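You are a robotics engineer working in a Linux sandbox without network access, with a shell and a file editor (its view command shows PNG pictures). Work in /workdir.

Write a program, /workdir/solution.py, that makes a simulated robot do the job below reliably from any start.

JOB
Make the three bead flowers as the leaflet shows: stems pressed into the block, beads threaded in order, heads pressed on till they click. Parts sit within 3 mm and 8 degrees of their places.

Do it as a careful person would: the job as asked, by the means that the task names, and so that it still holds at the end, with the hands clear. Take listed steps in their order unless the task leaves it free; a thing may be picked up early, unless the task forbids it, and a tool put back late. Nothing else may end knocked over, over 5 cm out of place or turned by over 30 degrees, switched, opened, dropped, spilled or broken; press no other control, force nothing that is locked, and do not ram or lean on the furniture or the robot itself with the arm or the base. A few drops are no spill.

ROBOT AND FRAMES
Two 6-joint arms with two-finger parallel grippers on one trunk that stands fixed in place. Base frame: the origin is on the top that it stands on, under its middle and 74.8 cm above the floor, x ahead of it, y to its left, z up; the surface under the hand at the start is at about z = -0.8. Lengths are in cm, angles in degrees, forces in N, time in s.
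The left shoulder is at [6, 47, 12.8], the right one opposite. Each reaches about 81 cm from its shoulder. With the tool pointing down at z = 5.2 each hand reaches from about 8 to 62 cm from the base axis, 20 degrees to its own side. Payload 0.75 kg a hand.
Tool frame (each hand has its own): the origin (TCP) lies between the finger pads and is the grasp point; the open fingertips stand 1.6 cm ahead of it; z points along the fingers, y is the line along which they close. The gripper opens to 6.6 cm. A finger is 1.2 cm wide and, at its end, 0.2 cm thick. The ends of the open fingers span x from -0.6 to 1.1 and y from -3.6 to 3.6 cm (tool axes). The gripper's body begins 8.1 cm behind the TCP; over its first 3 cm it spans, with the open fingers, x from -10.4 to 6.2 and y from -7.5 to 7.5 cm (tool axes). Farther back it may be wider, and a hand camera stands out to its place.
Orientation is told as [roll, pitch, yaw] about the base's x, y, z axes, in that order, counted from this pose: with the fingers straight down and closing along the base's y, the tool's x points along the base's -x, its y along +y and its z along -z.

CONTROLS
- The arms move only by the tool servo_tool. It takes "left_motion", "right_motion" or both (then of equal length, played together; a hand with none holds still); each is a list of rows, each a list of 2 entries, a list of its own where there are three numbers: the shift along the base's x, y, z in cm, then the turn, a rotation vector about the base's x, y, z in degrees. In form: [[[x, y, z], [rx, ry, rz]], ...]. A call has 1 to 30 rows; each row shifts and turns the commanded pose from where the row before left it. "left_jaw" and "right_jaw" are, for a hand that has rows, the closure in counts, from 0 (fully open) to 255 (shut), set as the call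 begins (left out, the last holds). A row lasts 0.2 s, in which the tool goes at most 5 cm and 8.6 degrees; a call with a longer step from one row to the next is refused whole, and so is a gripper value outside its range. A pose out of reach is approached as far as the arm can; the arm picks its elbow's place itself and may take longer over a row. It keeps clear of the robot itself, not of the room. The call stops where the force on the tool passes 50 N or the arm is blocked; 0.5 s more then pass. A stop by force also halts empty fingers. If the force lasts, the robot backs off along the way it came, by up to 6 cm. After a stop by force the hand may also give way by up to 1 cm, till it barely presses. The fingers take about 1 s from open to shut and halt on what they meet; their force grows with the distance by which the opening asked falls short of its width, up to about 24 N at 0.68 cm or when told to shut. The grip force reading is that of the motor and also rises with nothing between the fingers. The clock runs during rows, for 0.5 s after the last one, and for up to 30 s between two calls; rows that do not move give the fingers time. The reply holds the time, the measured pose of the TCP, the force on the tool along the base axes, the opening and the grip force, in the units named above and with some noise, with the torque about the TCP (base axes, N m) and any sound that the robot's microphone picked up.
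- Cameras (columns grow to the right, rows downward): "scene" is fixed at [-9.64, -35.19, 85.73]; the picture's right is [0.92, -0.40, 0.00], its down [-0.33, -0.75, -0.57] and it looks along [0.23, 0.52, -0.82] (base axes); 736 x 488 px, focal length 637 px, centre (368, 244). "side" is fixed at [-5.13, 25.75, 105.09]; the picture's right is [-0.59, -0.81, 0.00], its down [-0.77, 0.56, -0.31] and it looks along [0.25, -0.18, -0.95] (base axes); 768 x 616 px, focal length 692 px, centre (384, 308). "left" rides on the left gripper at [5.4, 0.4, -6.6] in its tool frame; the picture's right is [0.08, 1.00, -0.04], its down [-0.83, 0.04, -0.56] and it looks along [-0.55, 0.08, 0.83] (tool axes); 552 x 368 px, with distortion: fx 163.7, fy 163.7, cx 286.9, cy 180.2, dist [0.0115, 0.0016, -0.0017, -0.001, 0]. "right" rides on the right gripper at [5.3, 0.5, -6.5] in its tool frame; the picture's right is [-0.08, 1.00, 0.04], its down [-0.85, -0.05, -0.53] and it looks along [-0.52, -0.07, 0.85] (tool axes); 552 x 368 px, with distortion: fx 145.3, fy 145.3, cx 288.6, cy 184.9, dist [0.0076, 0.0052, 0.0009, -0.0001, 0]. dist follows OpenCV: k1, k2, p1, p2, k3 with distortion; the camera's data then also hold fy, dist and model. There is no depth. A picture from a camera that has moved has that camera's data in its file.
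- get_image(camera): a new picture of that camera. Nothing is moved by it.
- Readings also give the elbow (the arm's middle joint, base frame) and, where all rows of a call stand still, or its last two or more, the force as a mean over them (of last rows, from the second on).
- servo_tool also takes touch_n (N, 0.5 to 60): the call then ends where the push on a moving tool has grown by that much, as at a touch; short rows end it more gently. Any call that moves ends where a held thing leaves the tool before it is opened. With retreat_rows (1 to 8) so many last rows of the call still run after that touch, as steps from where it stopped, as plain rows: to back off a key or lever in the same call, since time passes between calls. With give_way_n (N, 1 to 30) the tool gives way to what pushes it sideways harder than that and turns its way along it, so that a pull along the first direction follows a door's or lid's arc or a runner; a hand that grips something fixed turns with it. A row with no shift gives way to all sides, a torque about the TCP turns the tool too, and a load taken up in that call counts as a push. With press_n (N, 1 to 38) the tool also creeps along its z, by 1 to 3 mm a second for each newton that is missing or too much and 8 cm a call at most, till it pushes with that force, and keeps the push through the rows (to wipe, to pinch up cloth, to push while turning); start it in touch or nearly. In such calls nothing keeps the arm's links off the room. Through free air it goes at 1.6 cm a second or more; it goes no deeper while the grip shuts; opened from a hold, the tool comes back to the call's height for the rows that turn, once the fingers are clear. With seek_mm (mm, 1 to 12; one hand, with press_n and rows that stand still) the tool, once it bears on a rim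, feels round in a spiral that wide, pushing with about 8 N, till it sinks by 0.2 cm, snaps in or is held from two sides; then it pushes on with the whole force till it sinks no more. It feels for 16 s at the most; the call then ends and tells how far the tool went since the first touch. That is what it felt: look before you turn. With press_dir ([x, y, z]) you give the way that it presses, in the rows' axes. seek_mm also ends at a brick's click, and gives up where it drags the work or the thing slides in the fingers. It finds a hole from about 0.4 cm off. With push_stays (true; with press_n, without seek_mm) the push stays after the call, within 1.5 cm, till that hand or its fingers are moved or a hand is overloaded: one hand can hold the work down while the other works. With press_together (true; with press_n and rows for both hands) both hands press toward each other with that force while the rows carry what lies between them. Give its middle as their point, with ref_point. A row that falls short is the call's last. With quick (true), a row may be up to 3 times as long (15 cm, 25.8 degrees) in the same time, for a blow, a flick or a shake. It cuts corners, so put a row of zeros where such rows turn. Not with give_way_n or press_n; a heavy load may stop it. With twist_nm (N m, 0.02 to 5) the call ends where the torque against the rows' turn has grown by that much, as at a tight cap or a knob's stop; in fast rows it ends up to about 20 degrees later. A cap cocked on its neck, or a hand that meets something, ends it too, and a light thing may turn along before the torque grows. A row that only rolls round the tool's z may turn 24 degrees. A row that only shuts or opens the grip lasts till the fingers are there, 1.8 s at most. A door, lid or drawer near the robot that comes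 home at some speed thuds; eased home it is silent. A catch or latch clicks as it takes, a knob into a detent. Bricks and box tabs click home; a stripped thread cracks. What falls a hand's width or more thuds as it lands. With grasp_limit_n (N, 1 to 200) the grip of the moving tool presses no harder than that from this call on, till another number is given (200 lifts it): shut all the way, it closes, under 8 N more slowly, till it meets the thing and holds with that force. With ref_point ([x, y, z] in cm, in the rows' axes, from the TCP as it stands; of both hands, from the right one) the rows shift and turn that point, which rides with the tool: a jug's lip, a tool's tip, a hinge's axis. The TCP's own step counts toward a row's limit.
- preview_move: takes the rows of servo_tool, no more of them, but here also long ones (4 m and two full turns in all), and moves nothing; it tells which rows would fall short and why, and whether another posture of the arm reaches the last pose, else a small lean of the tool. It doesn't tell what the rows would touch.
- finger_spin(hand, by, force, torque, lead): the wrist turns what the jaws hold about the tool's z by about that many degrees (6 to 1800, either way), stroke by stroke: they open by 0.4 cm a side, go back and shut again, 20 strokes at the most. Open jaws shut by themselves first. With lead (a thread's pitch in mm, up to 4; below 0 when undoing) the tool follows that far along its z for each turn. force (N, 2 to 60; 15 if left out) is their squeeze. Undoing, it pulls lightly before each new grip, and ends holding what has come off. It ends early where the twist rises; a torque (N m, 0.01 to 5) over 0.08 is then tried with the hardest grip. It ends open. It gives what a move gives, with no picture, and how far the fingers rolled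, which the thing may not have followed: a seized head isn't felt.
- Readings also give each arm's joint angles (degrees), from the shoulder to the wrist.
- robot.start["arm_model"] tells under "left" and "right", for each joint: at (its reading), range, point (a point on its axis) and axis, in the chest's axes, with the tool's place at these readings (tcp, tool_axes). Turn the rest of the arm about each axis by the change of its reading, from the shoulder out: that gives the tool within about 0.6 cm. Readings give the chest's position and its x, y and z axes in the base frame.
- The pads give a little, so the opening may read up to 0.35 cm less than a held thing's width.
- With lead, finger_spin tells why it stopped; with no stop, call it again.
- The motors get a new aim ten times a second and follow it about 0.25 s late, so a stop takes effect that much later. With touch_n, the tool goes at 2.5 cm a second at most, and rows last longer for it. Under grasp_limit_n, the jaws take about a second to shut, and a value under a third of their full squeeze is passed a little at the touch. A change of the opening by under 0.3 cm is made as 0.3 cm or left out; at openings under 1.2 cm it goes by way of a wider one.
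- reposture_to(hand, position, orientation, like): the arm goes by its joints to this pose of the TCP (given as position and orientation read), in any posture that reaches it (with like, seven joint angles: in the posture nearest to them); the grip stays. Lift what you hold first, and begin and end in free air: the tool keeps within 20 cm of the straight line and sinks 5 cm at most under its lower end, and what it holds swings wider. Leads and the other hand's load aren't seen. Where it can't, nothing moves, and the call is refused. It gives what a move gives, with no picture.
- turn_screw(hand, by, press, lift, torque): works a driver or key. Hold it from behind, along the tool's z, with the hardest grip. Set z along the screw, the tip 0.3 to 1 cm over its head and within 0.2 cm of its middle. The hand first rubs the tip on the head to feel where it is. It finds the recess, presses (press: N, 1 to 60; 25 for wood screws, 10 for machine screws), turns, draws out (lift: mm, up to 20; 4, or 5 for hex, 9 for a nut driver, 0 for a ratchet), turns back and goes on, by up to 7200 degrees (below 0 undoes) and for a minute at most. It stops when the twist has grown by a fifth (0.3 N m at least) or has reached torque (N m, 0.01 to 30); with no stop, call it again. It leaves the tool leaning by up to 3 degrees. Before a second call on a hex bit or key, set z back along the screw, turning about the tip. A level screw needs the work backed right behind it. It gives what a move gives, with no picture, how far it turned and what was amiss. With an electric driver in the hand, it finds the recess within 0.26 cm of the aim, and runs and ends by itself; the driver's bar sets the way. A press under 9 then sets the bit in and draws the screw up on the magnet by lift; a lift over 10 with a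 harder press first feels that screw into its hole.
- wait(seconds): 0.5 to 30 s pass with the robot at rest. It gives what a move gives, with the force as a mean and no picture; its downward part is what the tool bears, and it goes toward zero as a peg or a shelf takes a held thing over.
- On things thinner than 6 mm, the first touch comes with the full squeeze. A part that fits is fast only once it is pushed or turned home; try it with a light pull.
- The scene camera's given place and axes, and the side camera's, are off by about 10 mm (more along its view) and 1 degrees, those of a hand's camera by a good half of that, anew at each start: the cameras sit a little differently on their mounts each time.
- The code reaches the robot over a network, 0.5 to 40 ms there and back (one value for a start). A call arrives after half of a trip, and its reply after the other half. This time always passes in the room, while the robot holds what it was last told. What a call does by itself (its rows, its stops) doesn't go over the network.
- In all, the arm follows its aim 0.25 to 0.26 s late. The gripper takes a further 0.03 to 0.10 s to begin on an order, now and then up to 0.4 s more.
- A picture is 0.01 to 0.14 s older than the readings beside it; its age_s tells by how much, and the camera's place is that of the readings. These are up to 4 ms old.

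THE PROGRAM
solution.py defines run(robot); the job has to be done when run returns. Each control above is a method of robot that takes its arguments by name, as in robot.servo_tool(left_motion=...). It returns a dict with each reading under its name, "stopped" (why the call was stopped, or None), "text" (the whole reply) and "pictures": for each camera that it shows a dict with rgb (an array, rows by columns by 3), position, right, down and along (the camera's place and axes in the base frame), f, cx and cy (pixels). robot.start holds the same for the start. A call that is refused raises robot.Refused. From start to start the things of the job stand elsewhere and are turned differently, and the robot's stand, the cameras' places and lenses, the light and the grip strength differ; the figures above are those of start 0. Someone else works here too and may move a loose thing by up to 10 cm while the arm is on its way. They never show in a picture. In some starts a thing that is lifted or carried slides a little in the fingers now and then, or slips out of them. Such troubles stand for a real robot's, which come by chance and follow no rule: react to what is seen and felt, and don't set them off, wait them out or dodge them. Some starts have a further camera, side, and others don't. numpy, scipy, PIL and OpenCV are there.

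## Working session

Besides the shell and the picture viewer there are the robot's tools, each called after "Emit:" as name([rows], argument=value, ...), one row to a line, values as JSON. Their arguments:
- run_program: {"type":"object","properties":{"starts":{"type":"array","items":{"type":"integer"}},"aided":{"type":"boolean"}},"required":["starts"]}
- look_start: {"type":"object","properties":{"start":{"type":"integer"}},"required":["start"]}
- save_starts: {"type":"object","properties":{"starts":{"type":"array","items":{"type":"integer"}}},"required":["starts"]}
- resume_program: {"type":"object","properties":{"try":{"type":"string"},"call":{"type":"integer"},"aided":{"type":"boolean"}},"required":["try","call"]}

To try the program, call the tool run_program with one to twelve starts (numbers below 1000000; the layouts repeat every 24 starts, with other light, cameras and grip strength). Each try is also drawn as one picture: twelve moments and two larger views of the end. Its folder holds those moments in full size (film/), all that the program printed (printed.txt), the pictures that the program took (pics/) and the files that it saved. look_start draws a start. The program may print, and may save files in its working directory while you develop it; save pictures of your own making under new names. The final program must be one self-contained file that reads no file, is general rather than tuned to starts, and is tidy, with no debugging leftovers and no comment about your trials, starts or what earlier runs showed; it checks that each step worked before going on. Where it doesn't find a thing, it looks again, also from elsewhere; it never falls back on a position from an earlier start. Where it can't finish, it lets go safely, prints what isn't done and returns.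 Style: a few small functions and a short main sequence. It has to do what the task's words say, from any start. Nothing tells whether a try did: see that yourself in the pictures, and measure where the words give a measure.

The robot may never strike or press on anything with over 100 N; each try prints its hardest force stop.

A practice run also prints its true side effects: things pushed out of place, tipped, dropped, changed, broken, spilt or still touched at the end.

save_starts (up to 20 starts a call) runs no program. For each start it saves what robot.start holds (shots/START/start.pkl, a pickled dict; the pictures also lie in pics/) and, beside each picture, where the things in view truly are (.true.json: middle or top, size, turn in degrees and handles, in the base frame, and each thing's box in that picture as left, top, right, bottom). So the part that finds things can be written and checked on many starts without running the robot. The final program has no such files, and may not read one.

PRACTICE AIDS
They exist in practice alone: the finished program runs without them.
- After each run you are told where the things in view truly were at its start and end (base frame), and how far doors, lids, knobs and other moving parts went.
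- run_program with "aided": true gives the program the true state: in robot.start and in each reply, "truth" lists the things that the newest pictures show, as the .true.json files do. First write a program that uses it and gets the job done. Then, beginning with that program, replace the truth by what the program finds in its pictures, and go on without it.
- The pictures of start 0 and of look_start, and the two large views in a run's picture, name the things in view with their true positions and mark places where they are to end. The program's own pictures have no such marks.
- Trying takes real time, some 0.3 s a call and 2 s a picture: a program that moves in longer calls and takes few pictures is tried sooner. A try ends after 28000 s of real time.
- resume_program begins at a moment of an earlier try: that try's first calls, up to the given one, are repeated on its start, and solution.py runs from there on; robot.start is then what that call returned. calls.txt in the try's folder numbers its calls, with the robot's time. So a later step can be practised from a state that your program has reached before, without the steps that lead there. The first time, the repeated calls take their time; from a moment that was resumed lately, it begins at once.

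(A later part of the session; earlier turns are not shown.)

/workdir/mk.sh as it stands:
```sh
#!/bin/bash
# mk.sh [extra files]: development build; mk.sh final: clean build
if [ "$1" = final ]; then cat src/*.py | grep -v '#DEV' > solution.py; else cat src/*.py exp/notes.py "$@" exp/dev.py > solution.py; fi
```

```bash
cd /workdir && ./mk.sh final && sed -n 1,520p solution.py
```

```text
"""Builds the three bead flowers. Lengths are in cm, angles in degrees, forces in N."""
import copy
import functools
import itertools
import time
from dataclasses import dataclass, field, replace

import cv2
import numpy as np
from scipy import ndimage
from scipy.spatial.transform import Rotation

X, Y, Z = np.eye(3)
DOWN = np.diag([-1.0, 1.0, -1.0])
RANDOM = np.random.default_rng(0)


class Failed(Exception):
    """A step did not work out."""


# ---------------------------------------------------------------- geometry

def norm(v):
    return np.linalg.norm(v, axis=-1)


def unit(v):
    return v / np.maximum(norm(v), 1e-9)[..., None]


def flat(v):
    return v * [1, 1, 0]


def turn(vector):
    """Rotation matrix of a rotation vector."""
    return cv2.Rodrigues(np.radians(vector))[0]


def turn_between(start, end):
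    return Rotation.from_matrix(end @ start.T).as_rotvec(degrees=True)


def angle(a, b):
    return np.degrees(np.arctan2(max((a @ a) * (b @ b) - (a @ b) ** 2, 0) ** 0.5, a @ b))


def swing(a, b):
    """The smallest rotation that takes direction a to direction b."""
    return turn(unit(np.cross(a, b)) * angle(a, b))


def heading(v):
    return np.degrees(np.arctan2(v[1], v[0]))


def wrap(degrees, period=360):
    return (degrees + period / 2) % period - period / 2


def circle(count):
    t = np.linspace(0, 2 * np.pi, count, endpoint=False)
    return np.c_[np.cos(t), np.sin(t), 0 * t]


def lattice(*axes):
    return np.stack(np.meshgrid(*axes, indexing="ij"), -1).reshape(-1, len(axes)).astype(float)


def damped_solve(matrix, target, damping=0.06):
    return np.linalg.solve(matrix.T @ matrix + damping**2 * np.eye(matrix.shape[1]), matrix.T @ target)


@dataclass
class Pose:
    p: np.ndarray
    R: np.ndarray = field(default_factory=lambda: np.eye(3))

    def __call__(self, points):
        return self.p + np.asarray(points) @ self.R.T

    def __mul__(self, other):
        return Pose(self(other.p), self.R @ other.R)

    def __add__(self, shift):
        return Pose(self.p + shift, self.R)

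    @property
    def inv(self):
        return Pose(-self.p @ self.R, self.R.T)

    @property
    def axis(self):
        return self.R[:, 2]

    def towards(self, other, share):
        return Pose(self.p + share * (other.p - self.p), turn(share * turn_between(self.R, other.R)) @ self.R)


@dataclass(eq=False)
class Solid:
    """A box whose upright edges may be rounded."""
    pose: Pose
    half: np.ndarray
    rounding: float = 0.0

    @property
    def points(self):
        corners = lattice(*[np.linspace(-1, 1, 5)] * 3) * (self.half - self.rounding * (X + Y))
        return self.pose((corners[:, None] + self.rounding * circle(8)).reshape(-1, 3))

    def distance(self, points):
        x, y, z = np.moveaxis(abs((points - self.pose.p) @ self.pose.R) - self.half, -1, 0)
        return corner_distance(corner_distance(x + self.rounding, y + self.rounding) - self.rounding, z)


def corner_distance(a, b):
    return np.hypot(np.maximum(a, 0), np.maximum(b, 0)) + np.minimum(np.maximum(a, b), 0)


# ---------------------------------------------------------------- arms

UPPER_ARM, FOREARM, HAND = np.array([5.955, 0, 30]), 30.0, 19.98
FULL_GAP, EMPTY_GAP, FINGERTIP = 6.6, 0.2, 1.6
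JOINTS = [0, 1, 3, 4, 5, 6]
STIFFNESS = np.radians([43, 265, 227, 78, 37, 10]) * 100   # N cm for each degree
FRICTION = np.array([0.35, 0.45, 0.3, 0.05, 0.1, 0.1])     # degrees by which a joint trails its aim
SAG, SAG_PER_CM = np.array([0, 0, 0.25, 0, 0.15, 0]), np.array([0, 0.025, 0, 0, 0, 0])
ROW_LIMITS, SINK_STEP = np.array([4.5, 8.3]), 0.4
TOUCH = 8   # an upward force that friction in the joints does not explain


class Arm:
    """One arm. Poses are true poses: the calibrated joint offsets are taken into account."""
    heard = ""   # what the robot's microphone picked up since the last part was offered to a flower

    def __init__(self, robot, side):
        model = robot.start["arm_model"][side]
        self.robot, self.side = robot, side
        self.sign = model["axis"][0][2]
        self.shoulder = np.add(model["point"][1], robot.start["chest position"])
        self.limits = np.array(model["range"])[JOINTS]
        self.offsets, self.balance = np.zeros(6), np.ones(3)
        self.load = None   # the part in the fingers, placed in the tool's frame
        self.read(robot.start)
        self.forget_aim()
        self.mount = self.told_mount = self.pose.inv * camera_pose(robot.start["pictures"][side])

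    def links(self, q):
        """Frames at the shoulder, the elbow, the wrist and the TCP."""
        upper = Pose(self.shoulder, turn(Z * self.sign * q[0]) @ turn(Y * q[1]))
        fore = upper * Pose(UPPER_ARM, turn(Y * q[2]))
        wrist = fore * Pose(Z * FOREARM, turn(Z * self.sign * q[3]) @ turn(Y * q[4]))
        return upper, fore, wrist, wrist * Pose(Z * HAND, turn(Z * self.sign * q[5]))

    def tool(self, q):
        return self.links(q)[3]

    def jacobian(self, q):
        """Shift and turn of the tool for one degree of each joint."""
        upper, fore, wrist, tool = self.links(q)
        axes = np.array([self.sign * Z, upper.R[:, 1], fore.R[:, 1],
                         self.sign * fore.axis, wrist.R[:, 1], self.sign * tool.axis])
        levers = tool.p - np.array([upper.p, upper.p, fore.p, wrist.p, wrist.p, wrist.p])
        return np.c_[np.radians(np.cross(axes, levers)), axes].T

    def joints_for(self, pose, spare=1.0):
        """Joint angles for a tool pose, or None where it is out of reach."""
        reach = pose.p - HAND * pose.axis - self.shoulder
        span, upper = norm(reach), norm(UPPER_ARM)
        if not 8 < span < upper + FOREARM - 0.5 - 0.1 * spare:
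            return None
        lean = angle(reach, Z) - np.degrees(np.arccos((span**2 + upper**2 - FOREARM**2) / (2 * span * upper)))
        fore = angle(reach, Z) + np.degrees(np.arccos((span**2 + FOREARM**2 - upper**2) / (2 * span * FOREARM)))
        lean -= angle(UPPER_ARM, Z)
        w = (turn(Z * heading(reach)) @ turn(Y * fore)).T @ pose.R
        q = np.array([self.sign * heading(reach), lean, fore - lean, self.sign * heading(w[:, 2]),
                      angle(w[:, 2], Z), self.sign * heading([-w[2, 0], w[2, 1]])])
        inside = np.all((q - self.offsets > self.limits[:, 0] + spare) & (q - self.offsets < self.limits[:, 1] - spare))
        return q if inside and q[4] > 8 + spare and abs(q[3]) < 110 else None

    @property
    def joints(self):
        return self.q + self.offsets

    @property
    def pose(self):
        return self.tool(self.joints)

    def sharpened(self, q, told):
        """Rounded joint readings, made finer by the reading of the tool's pose."""
        rough, weights = self.tool(q), np.repeat([20.0, 3.0], 3)
        miss = np.r_[told.p - rough.p, turn_between(rough.R, told.R)]
        return q + damped_solve(self.jacobian(q) * weights[:, None], miss * weights, 1)

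    def read(self, reply):
        def get(name):
            return np.array(reply[f"{self.side}_{name}"])
        told = Pose(get("position"), Rotation.from_euler("xyz", get("orientation"), degrees=True).as_matrix() @ DOWN)
        self.q = self.sharpened(get("joint angles")[JOINTS], told)
        self.gap, self.push = float(get("finger_gap")), get("ft_force")[2]
        Arm.heard += str(reply.get("heard") or "")

    def forget_aim(self):
        self.aim, self.goal, self.way, self.lead = self.q, self.joints, np.zeros(6), np.zeros(6)

    def sync(self):
        """Makes the pose that the motors aim at equal to the present one, and thereby known."""
        pose = self.tool(self.q)
        self.forget_aim()
        self.read(self.robot.reposture_to(
            hand=self.side, position=pose.p.tolist(), like=np.insert(self.q, 2, 0).tolist(),
            orientation=Rotation.from_matrix(pose.R @ DOWN).as_euler("xyz", degrees=True).tolist()))

    def rows_to(self, q):
        """Rows that turn the joints evenly to q, aiming beyond it by their friction and sag."""
        self.way = np.clip(self.way + (q - self.goal) / 0.04, -1, 1)
        sag = SAG + SAG_PER_CM * norm(flat(self.links(q)[2].p - self.shoulder))
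        start, self.aim, self.goal = self.aim, q - self.offsets + self.lead + FRICTION * self.way - sag, q
        count = 1
        while True:
            poses = [self.tool(between) for between in np.linspace(start, self.aim, count + 1)]
            rows = np.array([[b.p - a.p, turn_between(a.R, b.R)] for a, b in zip(poses, poses[1:])])
            load = np.max(norm(rows) / ROW_LIMITS)
            if load <= 1:
                return rows.tolist()
            count = int(np.ceil(count * load))

    def play(self, path, gap=None):
        """Sends the joints through a list of postures; gap sets the opening of the fingers first."""
        jaw = {} if gap is None else {f"{self.side}_jaw": int(np.clip(255 * (1 - gap / FULL_GAP), 0, 255))}
        rows = [row for q in path for row in self.rows_to(q)]
        for first in range(0, len(rows), 30):
            reply = self.robot.servo_tool(**{f"{self.side}_motion": rows[first:first + 30]}, **jaw)
            self.read(reply)
            if reply["stopped"] or "would meet" in reply["text"]:
                self.forget_aim()
                raise Failed(reply["stopped"] or "the robot is in its own way")

    def grip(self, gap):
        self.play([self.goal] * 3, gap)

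    def postures(self, start, end, step):
        """Joint angles along a straight line of the tool; None for those out of reach."""
        count = int(max(norm(end.p - start.p), norm(turn_between(start.R, end.R)) / 2) / step) + 1
        return [self.joints_for(start.towards(end, (i + 1) / count), 0) for i in range(count)]

    def reachable(self, path):
        if any(q is None for q in path):
            raise Failed(f"out of the {self.side} arm's reach")
        return path

    def line(self, pose, step=3.0):
        self.play(self.reachable(self.postures(self.tool(self.goal), pose, step)))

    def steer(self, point, goal, gain=0.7):
        """Learns by how much a point of the tool misses its place. The wrist, which sticks least, mends it sideways."""
        pose, jacobian = self.pose, self.jacobian(self.joints)
        miss = np.clip(goal(point) - pose(point), -0.7, 0.7) * gain
        moves = jacobian[:3] + np.cross(np.radians(jacobian[3:].T), pose.R @ point).T
        self.lead = self.lead + damped_solve(jacobian, [0, 0, 0.7 * miss[2], 0, 0, 0])
        self.lead[3:5] += damped_solve(moves[:2, 3:5], miss[:2])

    def sink(self, pose, point):
        """Comes down onto a pose in short steps, so that no joint sticks or reverses. A touch ends it and is eased."""
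        for left in range(4, -1, -1):
            self.line(pose + left * SINK_STEP * Z, 2)
            if self.push > TOUCH:
                self.press(pose, 2)
                break
            if left:
                self.steer(point, self.tool(self.goal))
        if self.pose.p[2] > pose.p[2] + 1.2:
            raise Failed("something is in the hand's way")

    def probe(self, pose, depth):
        """Goes gently down from a pose, and tells how far the tool got before something resisted."""
        idle = self.push
        for step in np.arange(0.1, depth, 0.3):
            self.line(pose + -step * Z)
            if self.push - idle > 4.5:
                return pose.p[2] - self.pose.p[2]
        return np.inf

    def press(self, pose, force):
        """Bends the soft joints just so far that the tool pushes straight down through a pose with that force."""
        pose += Z * (self.pose.p - pose.p)
        self.steer(FINGERTIP * Z, pose)
        q = self.reachable([self.joints_for(pose, 0)])[0]
        q = q + np.degrees(self.jacobian(q)[2] * -force) / STIFFNESS
        self.play(np.linspace(self.goal, q, 3)[1:])


def tool_pose(position, yaw, tilt):
    """The tool with its camera looking towards the yaw and its fingers tilted that way from straight down."""
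    return Pose(np.array(position, float), turn(Z * yaw) @ turn(-Y * tilt) @ DOWN)


def camera_pose(picture):
    axes = np.stack([picture[name] for name in ("right", "down", "along")], 1)
    return Pose(np.array(picture["position"], float), Rotation.from_matrix(axes).as_matrix())


# ---------------------------------------------------------------- pictures

CHROMA_AXES = unit(np.array([[1, -1, 0], [1, 1, -2]])).T.astype(np.float32)
FINGER_GREY = np.array([1.09, 1.0, 0.93])
EDGE_BIAS = 0.5   # pixels by which blur may make all outlines look wider or narrower
# Hue, usual saturation and hue tolerance in log-chroma space.
COLOURS = {"green": (146, 0.42, 45), "teal": (-151, 0.45, 35), "blue": (-112, 0.45, 35), "purple": (-55, 0.38, 38),
           "pink": (-4, 0.24, 45), "red": (37, 0.9, 38), "orange": (63, 0.7, 35), "yellow": (85, 0.85, 28),
           "olive": (122, 0.38, 48), "brown": (50, 0.45, 40), "wood": (65, 0.4, 60)}


class View:
    """A hand camera's picture and the place that it was taken from."""

    def __init__(self, picture, arm):
        self.rgb, self.arm, self.gap = picture["rgb"], arm, arm.gap
        self.size = np.array(self.rgb.shape[1::-1])
        self.focal = np.array([picture["f"], picture.get("fy", picture["f"])])
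        self.middle = np.array([picture["cx"], picture["cy"]]) - 0.5
        self.dist = np.array(picture.get("dist", np.zeros(5)))
        self.q = arm.sharpened(arm.q, camera_pose(picture) * arm.told_mount.inv)
        self.follow_arm()

    def follow_arm(self):
        """Applies the arm's calibration to the camera's place and colours, and masks the fingers."""
        self.tool = self.arm.tool(self.q + self.arm.offsets)
        self.pose = self.tool * self.arm.mount
        self.colours = self.balanced(self.rgb)
        self.hidden = np.zeros(self.rgb.shape[:2], np.uint8)
        for piece in finger_pieces(self.gap):
            self.hide(self.tool(piece))

    def balanced(self, rgb):
        return np.minimum(rgb * self.arm.balance, 255).astype(np.float32)

    def hide(self, points):
        """Masks a convex thing."""
        points = points[(points - self.pose.p) @ self.pose.axis > 0.2]
        if len(points):
            pixels = self.project(points).astype(np.float32)
            cv2.fillConvexPoly(self.hidden, np.round(8 * cv2.convexHull(pixels)).astype(np.int32), 1, shift=3)

    def hide_load(self):
        if self.arm.load:
            self.hide(self.tool(self.arm.load.pose(self.arm.load.points)))

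    def in_hand(self):
        """The view as if it had ridden along with the hand since, like the part that the hand holds."""
        view = copy.copy(self)
        view.pose = self.arm.pose * self.arm.mount
        return view

    def project(self, points):
        local = (np.asarray(points) - self.pose.p) @ self.pose.R
        xy = local[..., :2] / np.maximum(local[..., 2:], 0.2)
        k1, k2, p1, p2 = self.dist[:4]
        x, y = np.clip(xy[..., 0], -3, 3), np.clip(xy[..., 1], -3, 3)
        r2 = np.minimum(x * x + y * y, 1.1 * np.sum((self.size / 2 / self.focal) ** 2))
        skew = np.stack([2 * p1 * x * y + p2 * (r2 + 2 * x * x), p1 * (r2 + 2 * y * y) + 2 * p2 * x * y], -1)
        return (xy * (1 + k1 * r2 + k2 * r2 * r2)[..., None] + skew) * self.focal + self.middle

    def local_rays(self, pixels):
        matrix = np.r_[np.c_[np.diag(self.focal), self.middle], [Z]]
        xy = cv2.undistortPoints(np.array(pixels, float).reshape(-1, 1, 2), matrix, self.dist)[:, 0]
        return unit(np.c_[xy, np.ones(len(xy))])

    def shows(self, pixels):
        return sample(self.hidden, pixels, outside=1) == 0

    def zoom(self, points):
        """Pixels for each cm at these points."""
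        return self.focal[0] / norm(points - self.pose.p)


def look(arm):
    """Takes a picture once the hand has come to rest."""
    time.sleep(0.4)
    return View(arm.robot.get_image(camera=arm.side)["pictures"][arm.side], arm)


def finger_pieces(gap):
    """Convex pieces of both fingers in the tool frame."""
    sections = [(1.6, -0.2, 0.9, 0.2), (-1.5, -0.9, 1.6, 1.4), (-3.6, -2.0, 2.2, 2.6), (-6.8, -2.4, 2.2, 2.6)]
    return [np.array([[x, side * (gap / 2 + y), z] for z, *xs, thick in pair for x in xs for y in (0, thick)])
            for side in (-1, 1) for pair in zip(sections, sections[1:])]


def sample(image, pixels, outside=0):
    """Interpolated image values at an array of pixel positions."""
    shape = pixels.shape[:-1]
    where = pixels.astype(np.float32).reshape(-1, shape[-1] if shape else 1, 2)
    values = cv2.remap(image, where, None, cv2.INTER_LINEAR, borderValue=outside)
    return values.reshape(shape + image.shape[2:])


def logs(rgb):
    return np.log(rgb + 8)


def likeness(rgb, colour):
    """How well pixels match a colour: 0 is not at all, 1 is fully."""
    chroma = logs(rgb) @ CHROMA_AXES
    if colour == "white":
        return np.clip(1.4 - norm(chroma) / 0.16, 0, 1)
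    hue, saturation, tolerance = COLOURS[colour]
    along, across = np.moveaxis(chroma @ turn(Z * hue)[:2, :2].astype(np.float32), -1, 0)
    off = np.degrees(np.arctan2(across, along)) / tolerance
    return np.clip(along / saturation, 0, 1.2) * np.clip(1 - off**2, 0, 1)


# ---------------------------------------------------------------- fitting outlines

@dataclass
class Piece:
    """A convex piece of a thing. A mark lies on the other pieces and faces one way; a hole is a colourless mark."""
    points: np.ndarray
    colour: str = None
    faces: np.ndarray = None


def trace(view, pieces):
    """For each visible (pose, piece): its index, points along its outline, their pixels and outward normals.

    Later pieces hide earlier ones, and pieces of one colour merge.
    """
    loops = []
    for index, (pose, piece) in enumerate(pieces):
        if piece.faces is None or angle(pose.R @ piece.faces, view.pose.p - pose(piece.points[0])) < 72:
            pixels = view.project(pose(piece.points))
            loop = cv2.convexHull(pixels.astype(np.float32), returnPoints=False)[:, 0]
            steps = np.diff(pixels[np.r_[loop, loop[0]]], axis=0)
            loops.append((index, pose, piece, loop, pixels[loop], norm(steps), unit(steps)[:, ::-1] * [1, -1]))
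    for index, pose, piece, loop, _, lengths, normals in loops:
        way = np.r_[0, np.cumsum(lengths + lengths.mean())]
        spots = np.linspace(0, way[-1], int(np.clip(lengths.sum() / 2, 14, 160)), endpoint=False)
        points = np.stack([np.interp(spots, way, column) for column in piece.points[np.r_[loop, loop[0]]].T], 1)
        pixels = view.project(pose(points))
        normals = normals[np.minimum(np.searchsorted(way, spots, "right"), len(loop)) - 1]
        seen = view.shows(pixels + 1.5 * normals)
        for other, _, cover, _, corners, _, sides in loops:
            merged = other < index and piece.faces is None and piece.colour == cover.colour
            if cover.faces is None and (other > index or merged):
                seen &= np.max((pixels + normals) @ sides.T - np.sum(corners * sides, 1), 1) > 0
        if seen.sum() >= 3:
            yield index, points[seen], pixels[seen], normals[seen]


def edges(view, pixels, normals, colour, reach):
    """For each normal the way to the likeliest edge of a piece, its strength and how well its colour fits (0 to 1)."""
    steps = np.arange(-round(2 * reach) - 6, round(2 * reach) + 7) / 2
    lines = pixels[:, None] + normals[:, None] * steps[:, None]
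    beside = normals[:, None, ::-1] * [0.8, -0.8]
    profile = np.mean([sample(view.rgb, lines + k * beside) for k in (-1, 0, 1)], 0, np.float32)
    slope = ndimage.gaussian_filter1d(profile, 1.3, axis=1, order=1)
    steep = np.hypot(slope.mean(2), 1.5 * norm(slope @ CHROMA_AXES))
    profile = ndimage.uniform_filter1d(profile, 3, axis=1)
    change = np.roll(logs(profile), -3, 1) - np.roll(logs(profile), 3, 1)
    fits, contrast = np.maximum(change.mean(2), 0), 0
    if colour:
        like = likeness(view.balanced(profile), colour)
        inside, outside = np.maximum(np.roll(like, 3, 1), np.roll(like, 6, 1)), np.roll(like, -3, 1)
        contrast = np.hypot(change.mean(2), norm(change @ CHROMA_AXES))
        fits = np.maximum(inside - outside, 0) + inside * contrast * (1.5 if colour == "white" else 0.7)
        contrast = contrast * (outside < inside + 0.1)
    peak = (steep >= np.roll(steep, 1, 1)) & (steep > np.roll(steep, -1, 1)) & (abs(steps) <= reach) & view.shows(lines)
    strength, fits = np.tanh(2.5 * fits + 0.6 * contrast) * peak, np.minimum(5 * fits, 1) * peak
    rows, best = np.arange(len(pixels)), np.argmax(strength * np.exp(-(steps / reach) ** 2), 1)
    a, b, c = steep[rows, best - 1], steep[rows, best], steep[rows, best + 1]
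    ways = steps[best] + np.clip(0.25 * (a - c) / np.minimum(a - 2 * b + c, -1e-6), -0.3, 0.3)
    return ways, strength[rows, best], fits[rows, best]


def fit(views, model, spread, reach=0.5):
    """Fits outlines to the edges in some views.

    model(x) lists (pose, piece) pairs for the unknowns x, which are expected within spread of zero.
    Returns x and, for each piece, how many of its outline's points lie on an edge and how many are in sight.
    """
    spread = np.array(spread, float)
    x = np.zeros(len(spread))
    counts = np.zeros((2, len(model(x))))
    for shrink in (1, 1, 0.7, 0.45, 0.25, 0.1, 0.1):
        pieces, nudged, rows = model(x), [model(x + nudge) for nudge in np.diag(0.01 * spread)], []
        for view in views:
            for index, points, pixels, normals in trace(view, pieces):
                span = np.clip(shrink * reach * view.zoom(pieces[index][0](points.mean(0))), 1.5, 40)
                moved = view.project([other[index][0](points) for other in nudged])
                rows.append((100 * np.sum((moved - pixels) * normals, 2).T,
                             *edges(view, pixels, normals, pieces[index][1].colour, span),
                             np.full(len(points), span), np.full(len(points), index)))
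        if not rows:
            return x, 0 * counts
        slopes, misses, strengths, fits, reaches, owners = map(np.concatenate, zip(*rows))
        slopes = np.c_[slopes, np.full(len(slopes), EDGE_BIAS)]
        step, weights = np.zeros(len(x) + 1), strengths / reaches
        for _ in range(4):
            step = np.linalg.lstsq(np.r_[slopes * weights[:, None], np.eye(len(step))],
                                   np.r_[misses * weights, -x / spread, 0], rcond=None)[0]
            weights = strengths / reaches / np.sqrt(1 + (4 * (misses - slopes @ step) / reaches) ** 2)
        x = x + step[:-1] * spread
        hits = (abs(misses - slopes @ step) < 1.1) * fits
        counts = np.array([np.bincount(owners, w, counts.shape[1]) for w in (hits, None)], float)
    return x, counts


def lathe(profile, count=24):
    """Points of a solid of revolution with the given (radius, height) profile."""
    return np.concatenate([radius * circle(count) + height * Z for radius, height in profile])


# ---------------------------------------------------------------- calibration

class Matches:
    """Spots that show in two pictures each: the two views and the two rays in their cameras' axes."""

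    def __init__(self, views):
```

```bash
cd /workdir && sed -n 520,890p solution.py
```

```text
    def __init__(self, views):
        self.views, found = views, []
        features = [self.features(view) for view in views]
        for (i, (rays_i, looks_i)), (j, (rays_j, looks_j)) in itertools.combinations(enumerate(features), 2):
            if min(len(rays_i), len(rays_j)) < 2:
                continue
            apart = np.sqrt(np.maximum(2 - 2 * looks_i @ looks_j.T, 0))
            best, two = apart.argmin(1), np.partition(apart, 1, axis=1)
            sure = (two[:, 0] < 0.75 * two[:, 1]) & (apart.argmin(0)[best] == np.arange(len(best)))
            found += [((i, j), (rays_i[k], rays_j[best[k]])) for k in np.flatnonzero(sure)]
        self.pairs, self.rays = map(np.array, zip(*found))

    @staticmethod
    def features(view):
        sift = cv2.SIFT_create(contrastThreshold=0.015, enable_precise_upscale=True)
        spots, looks = sift.detectAndCompute(cv2.cvtColor(view.rgb, cv2.COLOR_RGB2GRAY),
                                             1 - cv2.dilate(view.hidden, np.ones((11, 11))))
        small = [i for i, spot in enumerate(spots) if spot.size < 12]
        if not small:
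            return [], []
        return view.local_rays([spots[i].pt for i in small]), np.sqrt(looks / looks.sum(1, keepdims=True))[small]

    def lines(self, cameras):
        origins = np.array([camera.p for camera in cameras])[self.pairs]
        rays = np.einsum("nkij,nkj->nki", np.array([camera.R for camera in cameras])[self.pairs], self.rays)
        return origins[:, 0], origins[:, 1], rays[:, 0], rays[:, 1]

    def misses(self, cameras):
        """Angles by which the two rays of each match pass each other."""
        a, b, u, v = self.lines(cameras)
        base = unit(a - b)
        return np.degrees(np.sum(np.cross(u, v) * base, 1) / np.hypot(norm(np.cross(u, base)), norm(np.cross(v, base))))

    def points(self):
        """The places of the spots whose rays meet clearly."""
        cameras = [view.pose for view in self.views]
        a, b, u, v = self.lines(cameras)
        normal = np.cross(u, v)
        depth = np.sum(np.cross(b - a, v) * normal, 1) / np.sum(normal * normal, 1)
        return (a + depth[:, None] * u)[(abs(self.misses(cameras)) < 0.15) & (norm(normal) > 0.15) & (depth > 10)]


def calibrate(arms, matches):
    """Finds the joint offsets and camera mounts with which the rays of all matches meet."""
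    spread = np.tile(np.repeat([2.0, 1.5, 3.0, 0.5, 0.5], [1, 2, 3, 3, 3]), len(arms))

    def misses(x):
        for arm, own in zip(arms, np.split(x * spread, len(arms))):
            arm.offsets, arm.mount = own[:6], Pose(arm.told_mount.p + own[6:9], turn(own[9:]) @ arm.told_mount.R)
        return matches.misses([view.arm.tool(view.q + view.arm.offsets) * view.arm.mount for view in matches.views])

    x, eye = np.zeros(len(spread)), np.eye(len(spread))
    for scale in (4, 3, 2, 1.2, 0.7, 0.4, 0.25, 0.15, 0.15, 0.15):
        miss, step = misses(x), np.zeros(len(x))
        slopes = np.stack([(misses(x + 1e-3 * nudge) - miss) / 1e-3 for nudge in eye], 1)
        for _ in range(4):
            weights = 1 / (1 + ((miss + slopes @ step) / scale) ** 2) / scale
            step = -np.linalg.lstsq(np.r_[slopes * weights[:, None], eye], np.r_[miss * weights, x], rcond=None)[0]
        x = x + step
    if np.sum(abs(misses(x)) < 0.15) < max(100, 0.1 * len(miss)):
        raise Failed("the hand cameras' pictures do not fit together")
    for arm in arms:
        balance_colours(arm, [view for view in matches.views if view.arm is arm])
    for view in matches.views:
        view.follow_arm()


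def balance_colours(arm, views):
    """Takes a camera's colour cast from its grey fingers."""
    pixels = np.median([view.rgb[views[0].hidden > 0] for view in views], 0)
    gains = FINGER_GREY / pixels[pixels.sum(1) <= np.percentile(pixels.sum(1), 60)].mean(0)
    arm.balance = gains / gains.min()


# ---------------------------------------------------------------- the kit

STEMS = {"yellow": (9.07, 3), "green": (13.7, 5), "orange": (12.55, 4)}   # length, and beads that fit on it
BEADS = {"green": ("round", 3), "purple": ("cube", 2), "teal": ("barrel", 1), "pink": ("round", 2),
         "orange": ("disc", 2), "yellow": ("barrel", 1), "white": ("round", 1)}
BLOCK, RING_SPACING, STEM_DEPTH, HEAD_DEPTH = np.array([22, 8, 3.2]), 7.0, 2.2, 1.2


@dataclass(eq=False)
class Part:
    """A part of the kit. Its frame lies in the middle of its foot, with z up along its hole."""
    sort: str
    colour: str
    pieces: list
    waist: float            # height at which it is gripped
    leans: tuple = (0,)     # leans at which it can rest, the usual one first
    sides: int = 0          # faces or petals; 0 for a round part
    pose: Pose = None       # None while its place is unknown

    def __post_init__(self):
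        self.points = np.concatenate([piece.points for piece in self.pieces])
        self.radius, self.height = norm(flat(self.points)).max(), self.points[:, 2].max()

    def __str__(self):
        return f"{self.colour} {self.sort}"

    @property
    def middle(self):
        return self.pose(self.waist * Z)

    @property
    def base(self):
        """The place on the ground under its middle."""
        return flat(self.middle) + Z * self.pose(self.points)[:, 2].min()

    @property
    def upright(self):
        return angle(self.pose.axis, Z) < 20

    @property
    def solid(self):
        half = np.array([self.radius, self.radius, self.height / 2])
        return Solid(self.pose * Pose(half * Z), half, self.radius)

    @property
    def flipped(self):
        return self.at(self.pose * Pose(Z * self.height, DOWN))

    def laid(self, place, rotation):
        """The part as it touches the ground with its middle over a place."""
        return self.at(Pose(place - flat(rotation[:, 2]) * self.waist - Z * np.min(self.points @ rotation[2]), rotation))

    def resting(self, place, leans):
        """The ways in which the part can rest at a place with some leans."""
        yaws = np.arange(0, 360, 15 if self.sort == "stem" else 45)
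        spins = np.arange(3) * 120 / self.sides if self.sides else [0]
        return [self.laid(place, turn(Z * yaw) @ turn(Y * lean) @ turn(Z * 180 / (self.sides or 0.5)))
                for lean in leans for yaw in (yaws if lean % 180 else spins)]

    def at(self, pose):
        return replace(self, pose=pose)

    def scaled(self, scale):
        pieces = [replace(piece, points=scale * piece.points) for piece in self.pieces]
        return replace(self, pieces=pieces, waist=scale * self.waist)


def bead(colour, form):
    radius, end, half, *leans = {"round": (1.2, 0.62, 1.03, 47, 76), "disc": (1.5, 1.4, 0.57),
                                 "barrel": (0.98, 0.74, 1.3, 83), "cube": (1.38, 1.38, 1.0, 90)}[form]
    profile = [(np.sqrt(radius**2 - (radius**2 - end**2) * t * t), half * (1 + t)) for t in np.linspace(-1, 1, 7)]
    sides = 4 if form == "cube" else 0
    holes = [Piece(lathe([(0.43, half + way * half)], 16), None, way * Z) for way in (1, -1)]
    return Part("bead", colour, [Piece(lathe(profile, sides or 24), colour)] + holes, half, (0, *leans), sides)


def blossom(colour, petals, spread, width, low, high):
    plate = [lathe([(width, low), (width, high)], 16) + spread * way for way in circle(petals)]
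    plate.append(lathe([(spread, low), (spread, high)]))
    eye = lathe([(0.78, high), (0.73, high + 0.28), (0.4, high + 0.43), (0, high + 0.48)])
    pieces = on_socket([Piece(points, colour) for points in plate] + [Piece(eye, "yellow", Z)])
    return Part("head", colour, pieces, (low + high) / 2, (0, 49, 90, 180), petals)


def rod(colour, radius, low, high):
    return Piece(lathe([(radius - 0.1, low), (radius, low + 0.4), (radius, high - 0.1), (radius - 0.05, high)], 16), colour)


def on_socket(pieces):
    return [Piece(lathe([(0.98, 0), (0.92, 1.45)]), "green"), *pieces, Piece(lathe([(0.98, 0)]), "green", -Z)]


def kit():
    cup = lathe([(0.9, 1.45), (1.25, 1.7), (1.53, 2.2), (1.65, 3), (1.56, 3.75), (1.38, 4.62)])
    parts = [Part("stem", colour, [rod(colour.replace("green", "olive"), 0.28, 0, length)], length - 2, (90, 72))
             for colour, (length, _) in STEMS.items()]
    parts += [Part("head", "red", on_socket([Piece(cup, "red")]), 3.0, (78, 0, 180)),
              blossom("blue", 5, 1.3, 0.97, 1.45, 2.4), blossom("white", 9, 1.77, 0.51, 1.4, 2.25)]
    return parts + [bead(colour, form) for colour, (form, count) in BEADS.items() for _ in range(count)]


def ring(colour, scale):
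    """A coloured ring on the block and the hole in it."""
    return [Piece(1.8 * scale * circle(32), colour, Z), Piece(0.41 * scale * circle(16), None, Z)]


def nudged(pose, x, pivot):
    """A pose shifted by x[:3] and turned by x[3:] about a point of its own."""
    return Pose(pose(pivot) + x[:3], turn(x[3:6]) @ pose.R) * Pose(-pivot)


def share(counts):
    """The share of some outlines that lies on edges."""
    return counts[0].sum() / (counts[1].sum() + 8)


def measure(views, part, reach, spread):
    """The pose of a part that lies within reach of where it is thought to be, and how well its pieces show there.

    spread tells by how much it may be shifted along x, y, z and tipped about x, y.
    """
    def model(x):
        return list(itertools.product([nudged(part.pose, x, part.waist * Z)], part.pieces))
    x, counts = fit(views, model, [*spread, 15 if part.sides or not part.upright else 0.01], reach)
    return nudged(part.pose, x, part.waist * Z), counts


def certainty(part, counts):
    """How well a part shows: the mean share of its outlines of each colour, and of its holes, that lies on edges.

    Holes that are out of sight count as a faint match.
    """
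    colours = np.array([piece.colour or "" for piece in part.pieces])
    groups = [counts[:, colours == colour] for colour in set(colours) if colour]
    shares = [share(group) for group in groups if group[1].sum() > 0.08 * counts[1].sum()] or [0]
    hits, points = counts[:, colours == ""].sum(1)
    return np.mean(shares + [(hits + 6) / (points + 20)] * ("" in colours))


def surest(found):
    return max(found, key=lambda item: item[1])


def locate(views, part, reach, rise=0.3):
    """The pose of a part that may be off by reach and rise, and how certain it is. A standing stem has its end in a hole."""
    lean = 0.5 if part.upright else 2
    if part.sort == "stem" and part.upright:
        part, lean = replace(part, pieces=[rod(part.pieces[0].colour, part.radius, 4.2, part.height)]), 1.5
    pose, counts = measure(views, part, reach, [reach, reach, rise, lean, lean])
    return pose, certainty(part, counts)


# ---------------------------------------------------------------- maps of the table

CELL = 0.25


def grid(xs, ys):
    return np.stack(np.meshgrid(np.arange(*xs, CELL), np.arange(*ys, CELL), 0, indexing="ij"), -1)[:, :, 0]


TABLE = grid((-8, 74), (-32, 72))


def mosaic(views, places, facing=Z, sharpness=6, images=None):
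    """The colours at some places, mostly from the views that look straight at them; grey where none does."""
    total, weight = 0 if images else 1e-3, 1e-5
    for view, image in zip(views, images or [view.colours for view in views]):
        pixels = view.project(places)
        clear = sample(cv2.erode(1 - view.hidden, np.ones((9, 9)), borderValue=0), pixels)
        worth = clear * np.maximum(unit(view.pose.p - places) @ facing, 0) ** sharpness
        total, weight = total + sample(image, pixels) * worth[..., None], weight + worth
    return (total / weight[..., None]).astype(np.float32)


def annulus(inner, outer):
    steps = np.arange(-int(outer / CELL), int(outer / CELL) + 1) * CELL
    radii = np.hypot(*np.meshgrid(steps, steps))
    return ((radii >= inner) & (radii <= outer)).astype(np.uint8)


def around(image, inner, outer):
    """The mean of a map over a ring round each cell."""
    return cv2.filter2D(image, -1, annulus(inner, outer) / annulus(inner, outer).sum())


def spot(image, radius, colour):
    """By how much round spots of this radius and colour stand out in a mosaic."""
    like = likeness(image, colour)
    return np.maximum(around(like, 0, 0.8 * radius) - 0.8 * around(like, 1.3 * radius + 0.1, 1.3 * radius + 0.5), 0)


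def hole(image):
    """By how much each cell of a mosaic is darker than all of a small ring round it."""
    light = around(logs(image).mean(2), 0, 0.3)
    return np.tanh(np.maximum(cv2.erode(light, annulus(0.55, 0.76)) - light, 0) / 0.2)


def value_at(image, places):
    return sample(image, (places - TABLE[0, 0])[..., 1::-1] / CELL)


def away(places, distance):
    """The cells that are farther than that from all of some places."""
    return np.all([norm(flat(TABLE - place)) > distance for place in places], 0)


def peaks(score, count):
    """The places and values of a map's highest peaks."""
    tops = (score == cv2.dilate(score, np.ones((11, 11)))) & (score > 0)
    best = np.argsort(-score[tops])[:count]
    return list(zip(TABLE[tops][best], score[tops][best]))


def nearest_views(views, place, count=5):
    """The nearest views of a place, all from one hand."""
    showing = [view for view in views if view.shows(view.project(place + circle(6))).all()]
    showing = sorted(showing, key=lambda view: norm(view.pose.p - place))[:count + 2]
    return max(([view for view in showing if view.arm is other.arm] for other in showing), key=len, default=[])[:count]


# ---------------------------------------------------------------- the leaflet

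def leaflet_plane(points):
    """A frame at the foot of the leaning plane that holds most points: x to the right, y up the sheet."""
    a, b, c = points[RANDOM.integers(len(points), size=(3, 500))]
    normals = unit(np.cross(b - a, c - a))
    near = abs(normals @ points.T - np.sum(normals * a, 1)[:, None]) < 0.6
    points = points[near[np.argmax(near.sum(1) * (abs(normals[:, 0]) > 0.5))]]
    middle = points.mean(0)
    normal = np.linalg.svd(points - middle, full_matrices=False)[2][2]
    normal = -np.sign(normal[0]) * normal
    right = unit(np.cross(Z, normal))
    up = np.cross(normal, right)
    return Pose(middle - up * middle[2] / up[2], np.stack([right, up, normal], 1))


class Leaflet:
    """The leaflet seen flat, measured by the brown block drawn on it. It and the sheet beside it stand before a wall."""

    def __init__(self, views, points):
        points = points[(points[:, 2] > 3.5) & (norm(points) < 110)]
        self.pose = leaflet_plane(points[points[:, 1] > -15])
        self.page = grid((-25, 38), (0, 35))
        image = mosaic(views, self.pose(self.page), self.pose.axis, 3)
        paper = np.median(image[norm(self.page - [5, 14, 0]) < 11], 0)
        self.image = image * paper.mean() / paper
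        brown = (likeness(self.image, "brown") > 0.3) & (self.image.mean(2) < 0.75 * paper.mean())
        labels, count = ndimage.label(ndimage.binary_opening(brown & (abs(self.page[..., 1] - 3.5) < 2.5), np.ones((24, 6))))
        if not count:
            raise Failed("the leaflet was not found")
        block = self.page[labels == 1 + np.argmax(np.bincount(labels.ravel())[1:])]
        self.corner, width = np.array([block[:, 0].min(), np.percentile(block[:, 1], 97)]), np.ptp(block[:, 0])
        self.zoom = width / BLOCK[0]
        spans = [(*self.corner[0] + width * np.array([-0.44, 1.05]), 0)]
        beside = [(x, z) for x, _, z in self.pose.inv(points) if x > spans[0][1] + 12 and abs(z) < 8]
        if len(beside) > 5:
            left = np.percentile(beside, 2, axis=0)[0]
            spans.append((left - 4, left + 45, np.median(beside, 0)[1]))
        self.sheets = [Solid(self.pose * Pose(np.array([(left + right) / 2, 0.52 * width, forth - 8])),
                             np.array([(right - left) / 2, 0.54 * width, 8])) for left, right, forth in spans]

    def read(self, parts):
        """For each stem the beads and the head that the drawing shows on it: the best matching use of all parts."""
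        likes = {part.colour: np.sqrt(likeness(self.image, part.colour)) for part in parts}

        def match(part, column, below):
            height = sum(other.height + 0.12 for other in below) + part.waist + 0.25
            spots = lattice([-0.7, 0, 0.7], np.linspace(-0.6, 0.6, 4) * min(part.waist, 1)) + [4 + 7 * column, height]
            cells = (self.corner + self.zoom * spots - self.page[0, 0, :2]) / CELL
            return sample(likes[part.colour], cells[:, ::-1]).mean()

        beams = [(0, [])]
        for column, (_, count) in enumerate(STEMS.values()):
            for level, sort in enumerate(["bead"] * count + ["head"]):
                beams = [(score + match(part, column, used[len(used) - level:]), used + [part]) for score, used in beams
                         for part in {p.colour: p for p in parts if p.sort == sort and p not in used}.values()]
                beams = sorted(beams, key=lambda beam: -beam[0])[:60]
        if beams[0][0] < beams[1][0] + 0.08:
            raise Failed("the leaflet could not be read")
        order = iter(beams[0][1])
        return [[stem] + list(itertools.islice(order, STEMS[stem.colour][1] + 1)) for stem in parts[:3]]


# ---------------------------------------------------------------- the scene

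RACK = np.array([20.5, 6.5, 3.0])
USUAL_TABLE = -0.5
SURE, FAINT = 0.4, 0.25   # the share of an outline that must show to find a part, and to know it again


@dataclass(eq=False)
class Flower:
    parts: list          # stem, beads, head
    scale: float
    foot: Pose           # the middle of its ring on the block
    done: int = 0        # how many of the parts are mounted
```

```bash
cd /workdir && cat src/f_scene.py
```

```text
# ---------------------------------------------------------------- the scene

RACK = np.array([20.5, 6.5, 3.0])
USUAL_TABLE = -0.5
SURE, FAINT = 0.4, 0.25   # the share of an outline that must show to find a part, and to know it again


@dataclass(eq=False)
class Flower:
    parts: list          # stem, beads, head
    scale: float
    foot: Pose           # the middle of its ring on the block
    done: int = 0        # how many of the parts are mounted
    firm: bool = True    # false till the last of them has clicked or, if it is a bead, has been seen in its place

    @property
    def last(self):
        return self.parts[self.done - 1]

    @property
    def to_do(self):
        return self.parts[self.done - (not self.firm):]

    def seat(self, index):
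        """How far above the ring the foot of one of its parts belongs."""
        return {"stem": -STEM_DEPTH * self.scale, "bead": sum(part.height for part in self.parts[1:index]),
                "head": self.parts[0].height - (STEM_DEPTH + HEAD_DEPTH) * self.scale}[self.parts[index].sort]

    @property
    def mouth(self):
        """How far above the ring the next part meets the flower."""
        return self.parts[0].height + self.seat(0) if self.done else 0.0

    @property
    def depth(self):
        """How far the hand takes the next part beyond the mouth. A bead slides the rest."""
        part, whole = self.parts[self.done], self.mouth - self.seat(self.done)
        return max(2.5, whole - 4.5) if part.sort == "bead" else whole

    def stand(self, foot):
        self.foot = foot
        for index, part in enumerate(self.parts[:self.done]):
            part.pose = foot * Pose(Z * self.seat(index), turn(Z * heading((foot.inv * part.pose).R[:, 0])))

    def add(self, pose, firm):
        self.parts[self.done].pose, self.done, self.firm = pose, self.done + 1, firm
        self.stand(self.foot)

    def undo(self):
        self.last.pose, self.done, self.firm = None, self.done - 1, True

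    def column(self):
        """The ring and all that surely is mounted on it, as one upright thing."""
        stem, count = self.parts[0], len(self.parts) - len(self.to_do)
        pieces = ring(stem.colour, self.scale)
        for part in self.parts[1:count][-2:]:
            pieces += [Piece((self.foot.inv * part.pose)(p.points), p.colour) for p in part.pieces if p.faces is None]
        if 0 < count < len(self.parts):
            pieces.append(rod(stem.colour, stem.radius, sum(part.height for part in self.parts[1:count]), self.mouth))
        return Part("flower", stem.colour, pieces, self.mouth, pose=Pose(self.foot.p, swing(self.foot.axis, Z) @ self.foot.R))

    def map(self, views):
        """How much each place looks like the flower's ring, beads and head."""
        levels = [(part.middle, part.radius, part.colour) for part in self.parts[1:self.done]]
        return np.mean([spot(mosaic(views, TABLE + Z * middle, sharpness=3), radius, colour)
                        for middle, radius, colour in levels + [(self.foot.p, 1.8, self.parts[0].colour)]], 0)


def find_block(views, flowers, stretch):
    """The pose of the block's top, with x from the first ring to the last, and by how much it is larger than thought."""
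    first, second, third = (flower.map(views) + 0.02 for flower in flowers)
    spacing, columns = RING_SPACING * flowers[0].scale, [flower.column().pieces for flower in flowers]
    guesses = []
    for place, score in peaks(second, 30):
        scores = score * value_at(first, place - spacing * circle(120)) * value_at(third, place + spacing * circle(120))
        guesses.append((scores.max(), Pose(place + Z * flowers[1].foot.p, turn(Z * 3.0 * scores.argmax()))))

    def model(x):
        top = Pose(guess.p + x[:3], turn(Z * x[3]) @ guess.R * (1 + x[4]))
        return [(top * Pose(X * spacing * (i - 1)), piece) for i, pieces in enumerate(columns) for piece in pieces]
    for _, guess in sorted(guesses, key=lambda item: -item[0])[:5]:
        x, counts = fit(nearest_views(views, guess.p, 8), model, [1, 1, 0.6, 5, stretch], 1.0)
        say("   block", share(counts))  #DEV
        if share(counts) > FAINT:
            return Pose(guess.p + x[:3], turn(Z * x[3]) @ guess.R), 1 + x[4]
    raise Failed("the block was not found")


class Scene:
    """What is known of the things on the table."""

    def __init__(self, views, points):
        self.leaflet = Leaflet(views, points)
        orders, foot = self.leaflet.read(kit()), Pose(Z * (USUAL_TABLE + BLOCK[2]))
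        self.block, self.scale = find_block(views, [Flower(parts, 1, foot) for parts in orders], 0.06)
        self.table = self.block.p[2] - BLOCK[2] * self.scale
        self.flowers = [Flower([part.scaled(self.scale) for part in parts], self.scale, self.block) for parts in orders]
        self.rack = self.first_views = None
        self.survey(views)
        self.first_views, self.homes = views, [part.middle for part in self.parts if part.pose]
        self.walls = self.find_walls(views)
        self.clutter = self.find_clutter(mosaic(views, TABLE + Z * (self.table + 1.5)))

    @property
    def parts(self):
        return [part for flower in self.flowers for part in flower.parts]

    @property
    def loose(self):
        return [part for flower in self.flowers for part in flower.parts[flower.done:]]

    @property
    def to_do(self):
        """The parts that are still to be mounted, in the order of the leaflet's steps and from low flowers to high ones."""
        parts = [part for flower in sorted(self.flowers, key=lambda flower: flower.parts[0].height) for part in flower.to_do]
        return sorted(parts, key=lambda part: ("stem", "bead", "head").index(part.sort))

    @property
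    def stands(self):
        half = BLOCK * self.scale / 2
        return [Solid(self.block + -half * Z, half, 2)] + ([self.rack] if self.rack else [])

    def flower_of(self, part):
        return next(flower for flower in self.flowers if part in flower.parts)

    def solids(self, but=None):
        return [part.solid for part in self.parts if part.pose is not None and part is not but]

    def neighbours(self, part):
        """The loose beads and heads close to a part, the nearest first."""
        gaps = {other: part.solid.distance(other.middle) - other.radius
                for other in self.loose if other.pose and other.sort != "stem" and other is not part}
        return [other for other in sorted(gaps, key=gaps.get) if gaps[other] < 3]

    def ground(self, places):
        """The places on the table, the block or the rack under some points."""
        height = np.full(places.shape[:-1], self.table)
        for stand in self.stands:
            height[stand.distance(flat(places) + stand.pose.p * Z) < 0] = stand.pose.p[2] + stand.half[2]
        return flat(places) + height[..., None] * Z

    def survey(self, views, held=None):
        """Finds the block and all loose parts in views from above, first where they were and then anywhere."""
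        for view in views:
            view.hide_load()
            for sheet in self.leaflet.sheets:
                view.hide(sheet.pose(lattice(np.linspace(-1, 1, 9), np.linspace(-0.7, 1, 9), [1]) * sheet.half))
        self.block = find_block(views, self.flowers, 0.001)[0]
        for index, flower in enumerate(self.flowers):
            flower.stand(self.block * Pose(X * RING_SPACING * self.scale * (index - 1)))
        for part in self.loose:
            pose, shown = match(views, [part]) if part.pose else (None, 0)
            part.pose = pose if shown > SURE else None
        for part in sorted(self.loose, key=lambda part: (-part.height if part.sort != "bead" else part.colour == "white")):
            if part.pose is None and part is not held:
                part.pose = self.choose(views, (self.stem_guesses if part.sort == "stem" else self.guesses)(part, views))
        self.rack = self.find_rack() or self.rack
        if not self.rack:
            raise Failed("the stems were not found")

    def stem_guesses(self, stem, views):
        """A stem stands in the rack, unless it leans out of its hole in the block or fell."""
        yield [([stem.at(Pose(flat(place) + Z * (self.table + 0.6)))], score)
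               for place, score in self.likely(standing_map, views, stem, self.table)]
        if self.rack:
            yield [leaning_guess(views, stem, self.flower_of(stem).foot.p)]
            yield [(replace(stem, waist=stem.height / 2).resting(place, stem.leans), score)
                   for place, score in self.likely(lying_map, views, stem, self.ground(TABLE))]

    def guesses(self, part, views):
        """A bead or a head is on the table in its usual way, unless it fell."""
        for level, usual in itertools.product((self.table, self.block.p[2]), (True, False)):
            leans, odds = (part.leans[:1], 1.75) if usual else (part.leans, 1)
            yield [(part.resting(place, leans), odds * score)
                   for place, score in self.likely(part_map, views, part, level, usual) if abs(place[2] - level) < 1]

    def likely(self, chart, views, *what):
        """The highest free peaks of a map. What stood beside the kit at the first look counts for less."""
        off_robot = (TABLE[..., 0] > -4) & away([0 * Z], 6) & away([view.arm.shoulder for view in views], 11)
        now = chart(views, *what) * off_robot
        if self.first_views:
            before = cv2.dilate(chart(self.first_views, *what), np.ones((5, 5)))
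            now -= 0.7 * np.minimum(now, before) * away(self.homes, 2.5)
        places = [(self.ground(place), score) for place, score in peaks(now, 50)]
        return [(place, score) for place, score in places if self.is_free(place + Z)][:12]

    def is_free(self, point):
        return all(solid.distance(point) > 0.3 for solid in self.solids() + self.leaflet.sheets)

    def choose(self, views, rounds):
        """Tries a part's outline at the peaks of its maps till one fits well, and gives the pose where both agree best."""
        best, chosen, clear = 0.07, None, False
        for candidates in rounds:
            for guesses, score in candidates:
                pose, shown = match(views, guesses) if 0.7 * score > best else (None, 0)
                if shown > 0.3: say("  ", guesses[0], pose.p, angle(pose.axis, Z), shown, float(score))  #DEV
                if shown > SURE and shown**3 * score > best and self.is_free(guesses[0].at(pose).middle):
                    best, chosen, clear = shown**3 * score, pose, shown > 0.6
            if clear and best > 0.15:
                break
        return chosen

    def find_rack(self):
        """The rack, while all three stems stand in it."""
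        feet = [part.pose(Z) for part in self.loose if part.sort == "stem" and part.pose and part.upright]
        if len(feet) < len(STEMS):
            return None
        a, b = max(itertools.combinations(feet, 2), key=lambda pair: norm(pair[0] - pair[1]))
        half = RACK * self.scale / 2
        return Solid(Pose(flat(a + b) / 2 + Z * (self.table + half[2]), turn(Z * heading(b - a))), half)

    def find_wall(self, views, yaw):
        """The wall in some direction, at the wooden table's edge beyond all things, and how clearly that edge shows."""
        frame = Pose(flat(self.leaflet.pose.p) + Z * self.table, turn(Z * yaw))
        things = np.array([thing.pose.p for thing in self.stands + self.solids()])
        places = grid(frame.inv(things)[:, 0].max(initial=15) + np.array([-0.5, 19]), (-40, 45))
        wood = likeness(mosaic(views, frame(places)), "wood")
        drop = np.percentile(wood[:-4] - wood[4:], range(40, 91, 5), axis=1).mean(0)
        edge = places[2 + np.argmax(drop) if drop.max() > 0.03 else -1, 0, 0]
        return Solid(frame * Pose(X * (edge + 20.3)), np.array([20, 200, 200])), drop.max()

    def find_walls(self, views):
        """The walls to the left of the leaflet and behind it."""
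        left = surest(self.find_wall(views, heading(-self.leaflet.pose.R[:, 0]) + off) for off in range(-5, 6))[0]
        return [self.find_wall(views, heading(left.pose.R[:, 0]) - 90)[0], left]

    def find_clutter(self, image):
        """Low posts on the coloured things that are no part of the kit."""
        usual = cv2.medianBlur(image.astype(np.uint8), 45).astype(np.float32)
        coloured = norm((logs(image) - logs(usual)) @ CHROMA_AXES) > 0.17
        places = TABLE[::6, ::6][coloured[::6, ::6]] + Z * (self.table + 1.1)
        for thing in self.stands + self.leaflet.sheets + self.solids():
            places = places[thing.distance(places) > 1.5]
        return [Solid(Pose(place), np.array([1.3, 1.3, 1.1]), 1.3) for place in places]


def match(views, guesses):
    """The best fitting pose of a part, from some guesses at one place, and how certain it is."""
    def attempt(guess, reach):
        found, sure = locate(views, guess, reach)
        hovering = abs(part.at(found).base - part.base)[2]
        return found, sure - 0.3 * max(hovering - 0.9, 0)

    part = guesses[0]
    views = nearest_views(views, part.pose(Z * min(part.height, 7)))
    pose, shown = surest(attempt(guess, 0.9) for guess in guesses)
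    for change in RANDOM.normal(0, [0.3, 0.3, 0.6, 0, 0, 15], (8, 6)):
        if 0.2 < shown < 0.7:
            pose, shown = surest([(pose, shown), attempt(part.at(nudged(pose, change, part.waist * Z)), 0.7)])
    return pose, shown


def thin_lines(stem, views):
    """Pictures that keep only thin lines of a stem's colour."""
    lines = [cv2.morphologyEx(likeness(view.colours, stem.pieces[0].colour), cv2.MORPH_TOPHAT, np.ones((13, 13)))
             for view in views]
    return [cv2.merge([cv2.dilate(line, np.ones((3, 3)))] * 2) for line in lines]


def standing_map(views, stem, table):
    """How much each place looks like a stem that stands in the rack."""
    lines = thin_lines(stem, views)
    layers = [mosaic(views, TABLE + Z * (table + height), sharpness=1, images=lines)[..., 0]
              for height in np.linspace(RACK[2] + 0.6, stem.height, 4)]
    return np.mean(np.sqrt(layers), 0) ** 2


def leaning_guess(views, stem, mouth):
    """The likeliest way in which a stem is wedged in a hole, the shallower the more it leans, and its score."""
    ways = lattice(range(0, 360, 4), range(6, 66, 2))
    poses = [Pose(mouth, turn(Z * yaw) @ turn(Y * lean)) * Pose(-Z * 13 / lean) for yaw, lean in ways]
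    places = np.array([pose(lattice([0], [0], np.linspace(4, stem.height, 8))) for pose in poses])
    scores = np.sqrt(mosaic(views, places, sharpness=1, images=thin_lines(stem, views))[..., 0]).mean(1) ** 2
    return [stem.at(poses[scores.argmax()])], scores.max()


def lying_map(views, stem, ground):
    """How much each place looks like the middle of a stem that lies on the ground."""
    layer = np.sqrt(mosaic(views, ground + Z * stem.radius, images=thin_lines(stem, views))[..., 0])
    spots = circle(72)[:36, None] * np.linspace(-0.48, 0.48, 11)[:, None] * stem.height
    return np.max([np.mean([value_at(layer, TABLE + offset) for offset in line], 0) for line in spots], 0) ** 2


@functools.lru_cache(32)
def top_view(views, height):
    return mosaic(views, TABLE + Z * height, sharpness=4)


def part_map(views, part, level, usual):
    """How much each place at a level looks like a bead or a head to a hand that came near it."""
    maps = []
    for arm in {view.arm for view in views}:
        own = tuple(view for view in views if view.arm is arm)
        side, top = (top_view(own, level + min((1.1, 2.0, 2.6), key=lambda layer: abs(layer - height)))
                     for height in (min(part.waist, 2), part.height))
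        nearness = np.clip(1.8 - np.min([norm(flat(TABLE - view.pose.p)) for view in own], 0) / 35, 0, 1)
        maps.append(nearness * (upright_look(part, side, top) if usual and not part.leans[0] else any_look(part, side)))
    return np.max(maps, 0)


def any_look(part, side):
    if part.colour != "white":
        return spot(side, (1.2 if part.sides > 4 else 0.95) * part.radius, part.colour)
    if part.sort == "head":
        return np.tanh(2 * np.maximum(spot(side, 0.9, "yellow"), spot(side, 0.9, "green")))
    light = logs(side).mean(2)
    bright = around(light, 0, 0.8 * part.radius) - around(light, part.radius, part.radius + 0.6)
    return np.tanh(5 * abs(bright)) * around(likeness(side, "white"), 0, 0.8 * part.radius)


def upright_look(part, side, top):
    if part.sort == "head":
        return np.tanh(6 * spot(top, 0.8, "yellow")) * around(likeness(top, part.colour), 1.2, 1.9)
    if part.colour == "white":
        return hole(top) * around(likeness(top, "white") * top.mean(2) / 255, 0.5, 1.0)
    body = any_look(part, side)
    return (cv2.dilate(body, np.ones((5, 5))) + 0.2) * hole(top) + 0.2 * body
```

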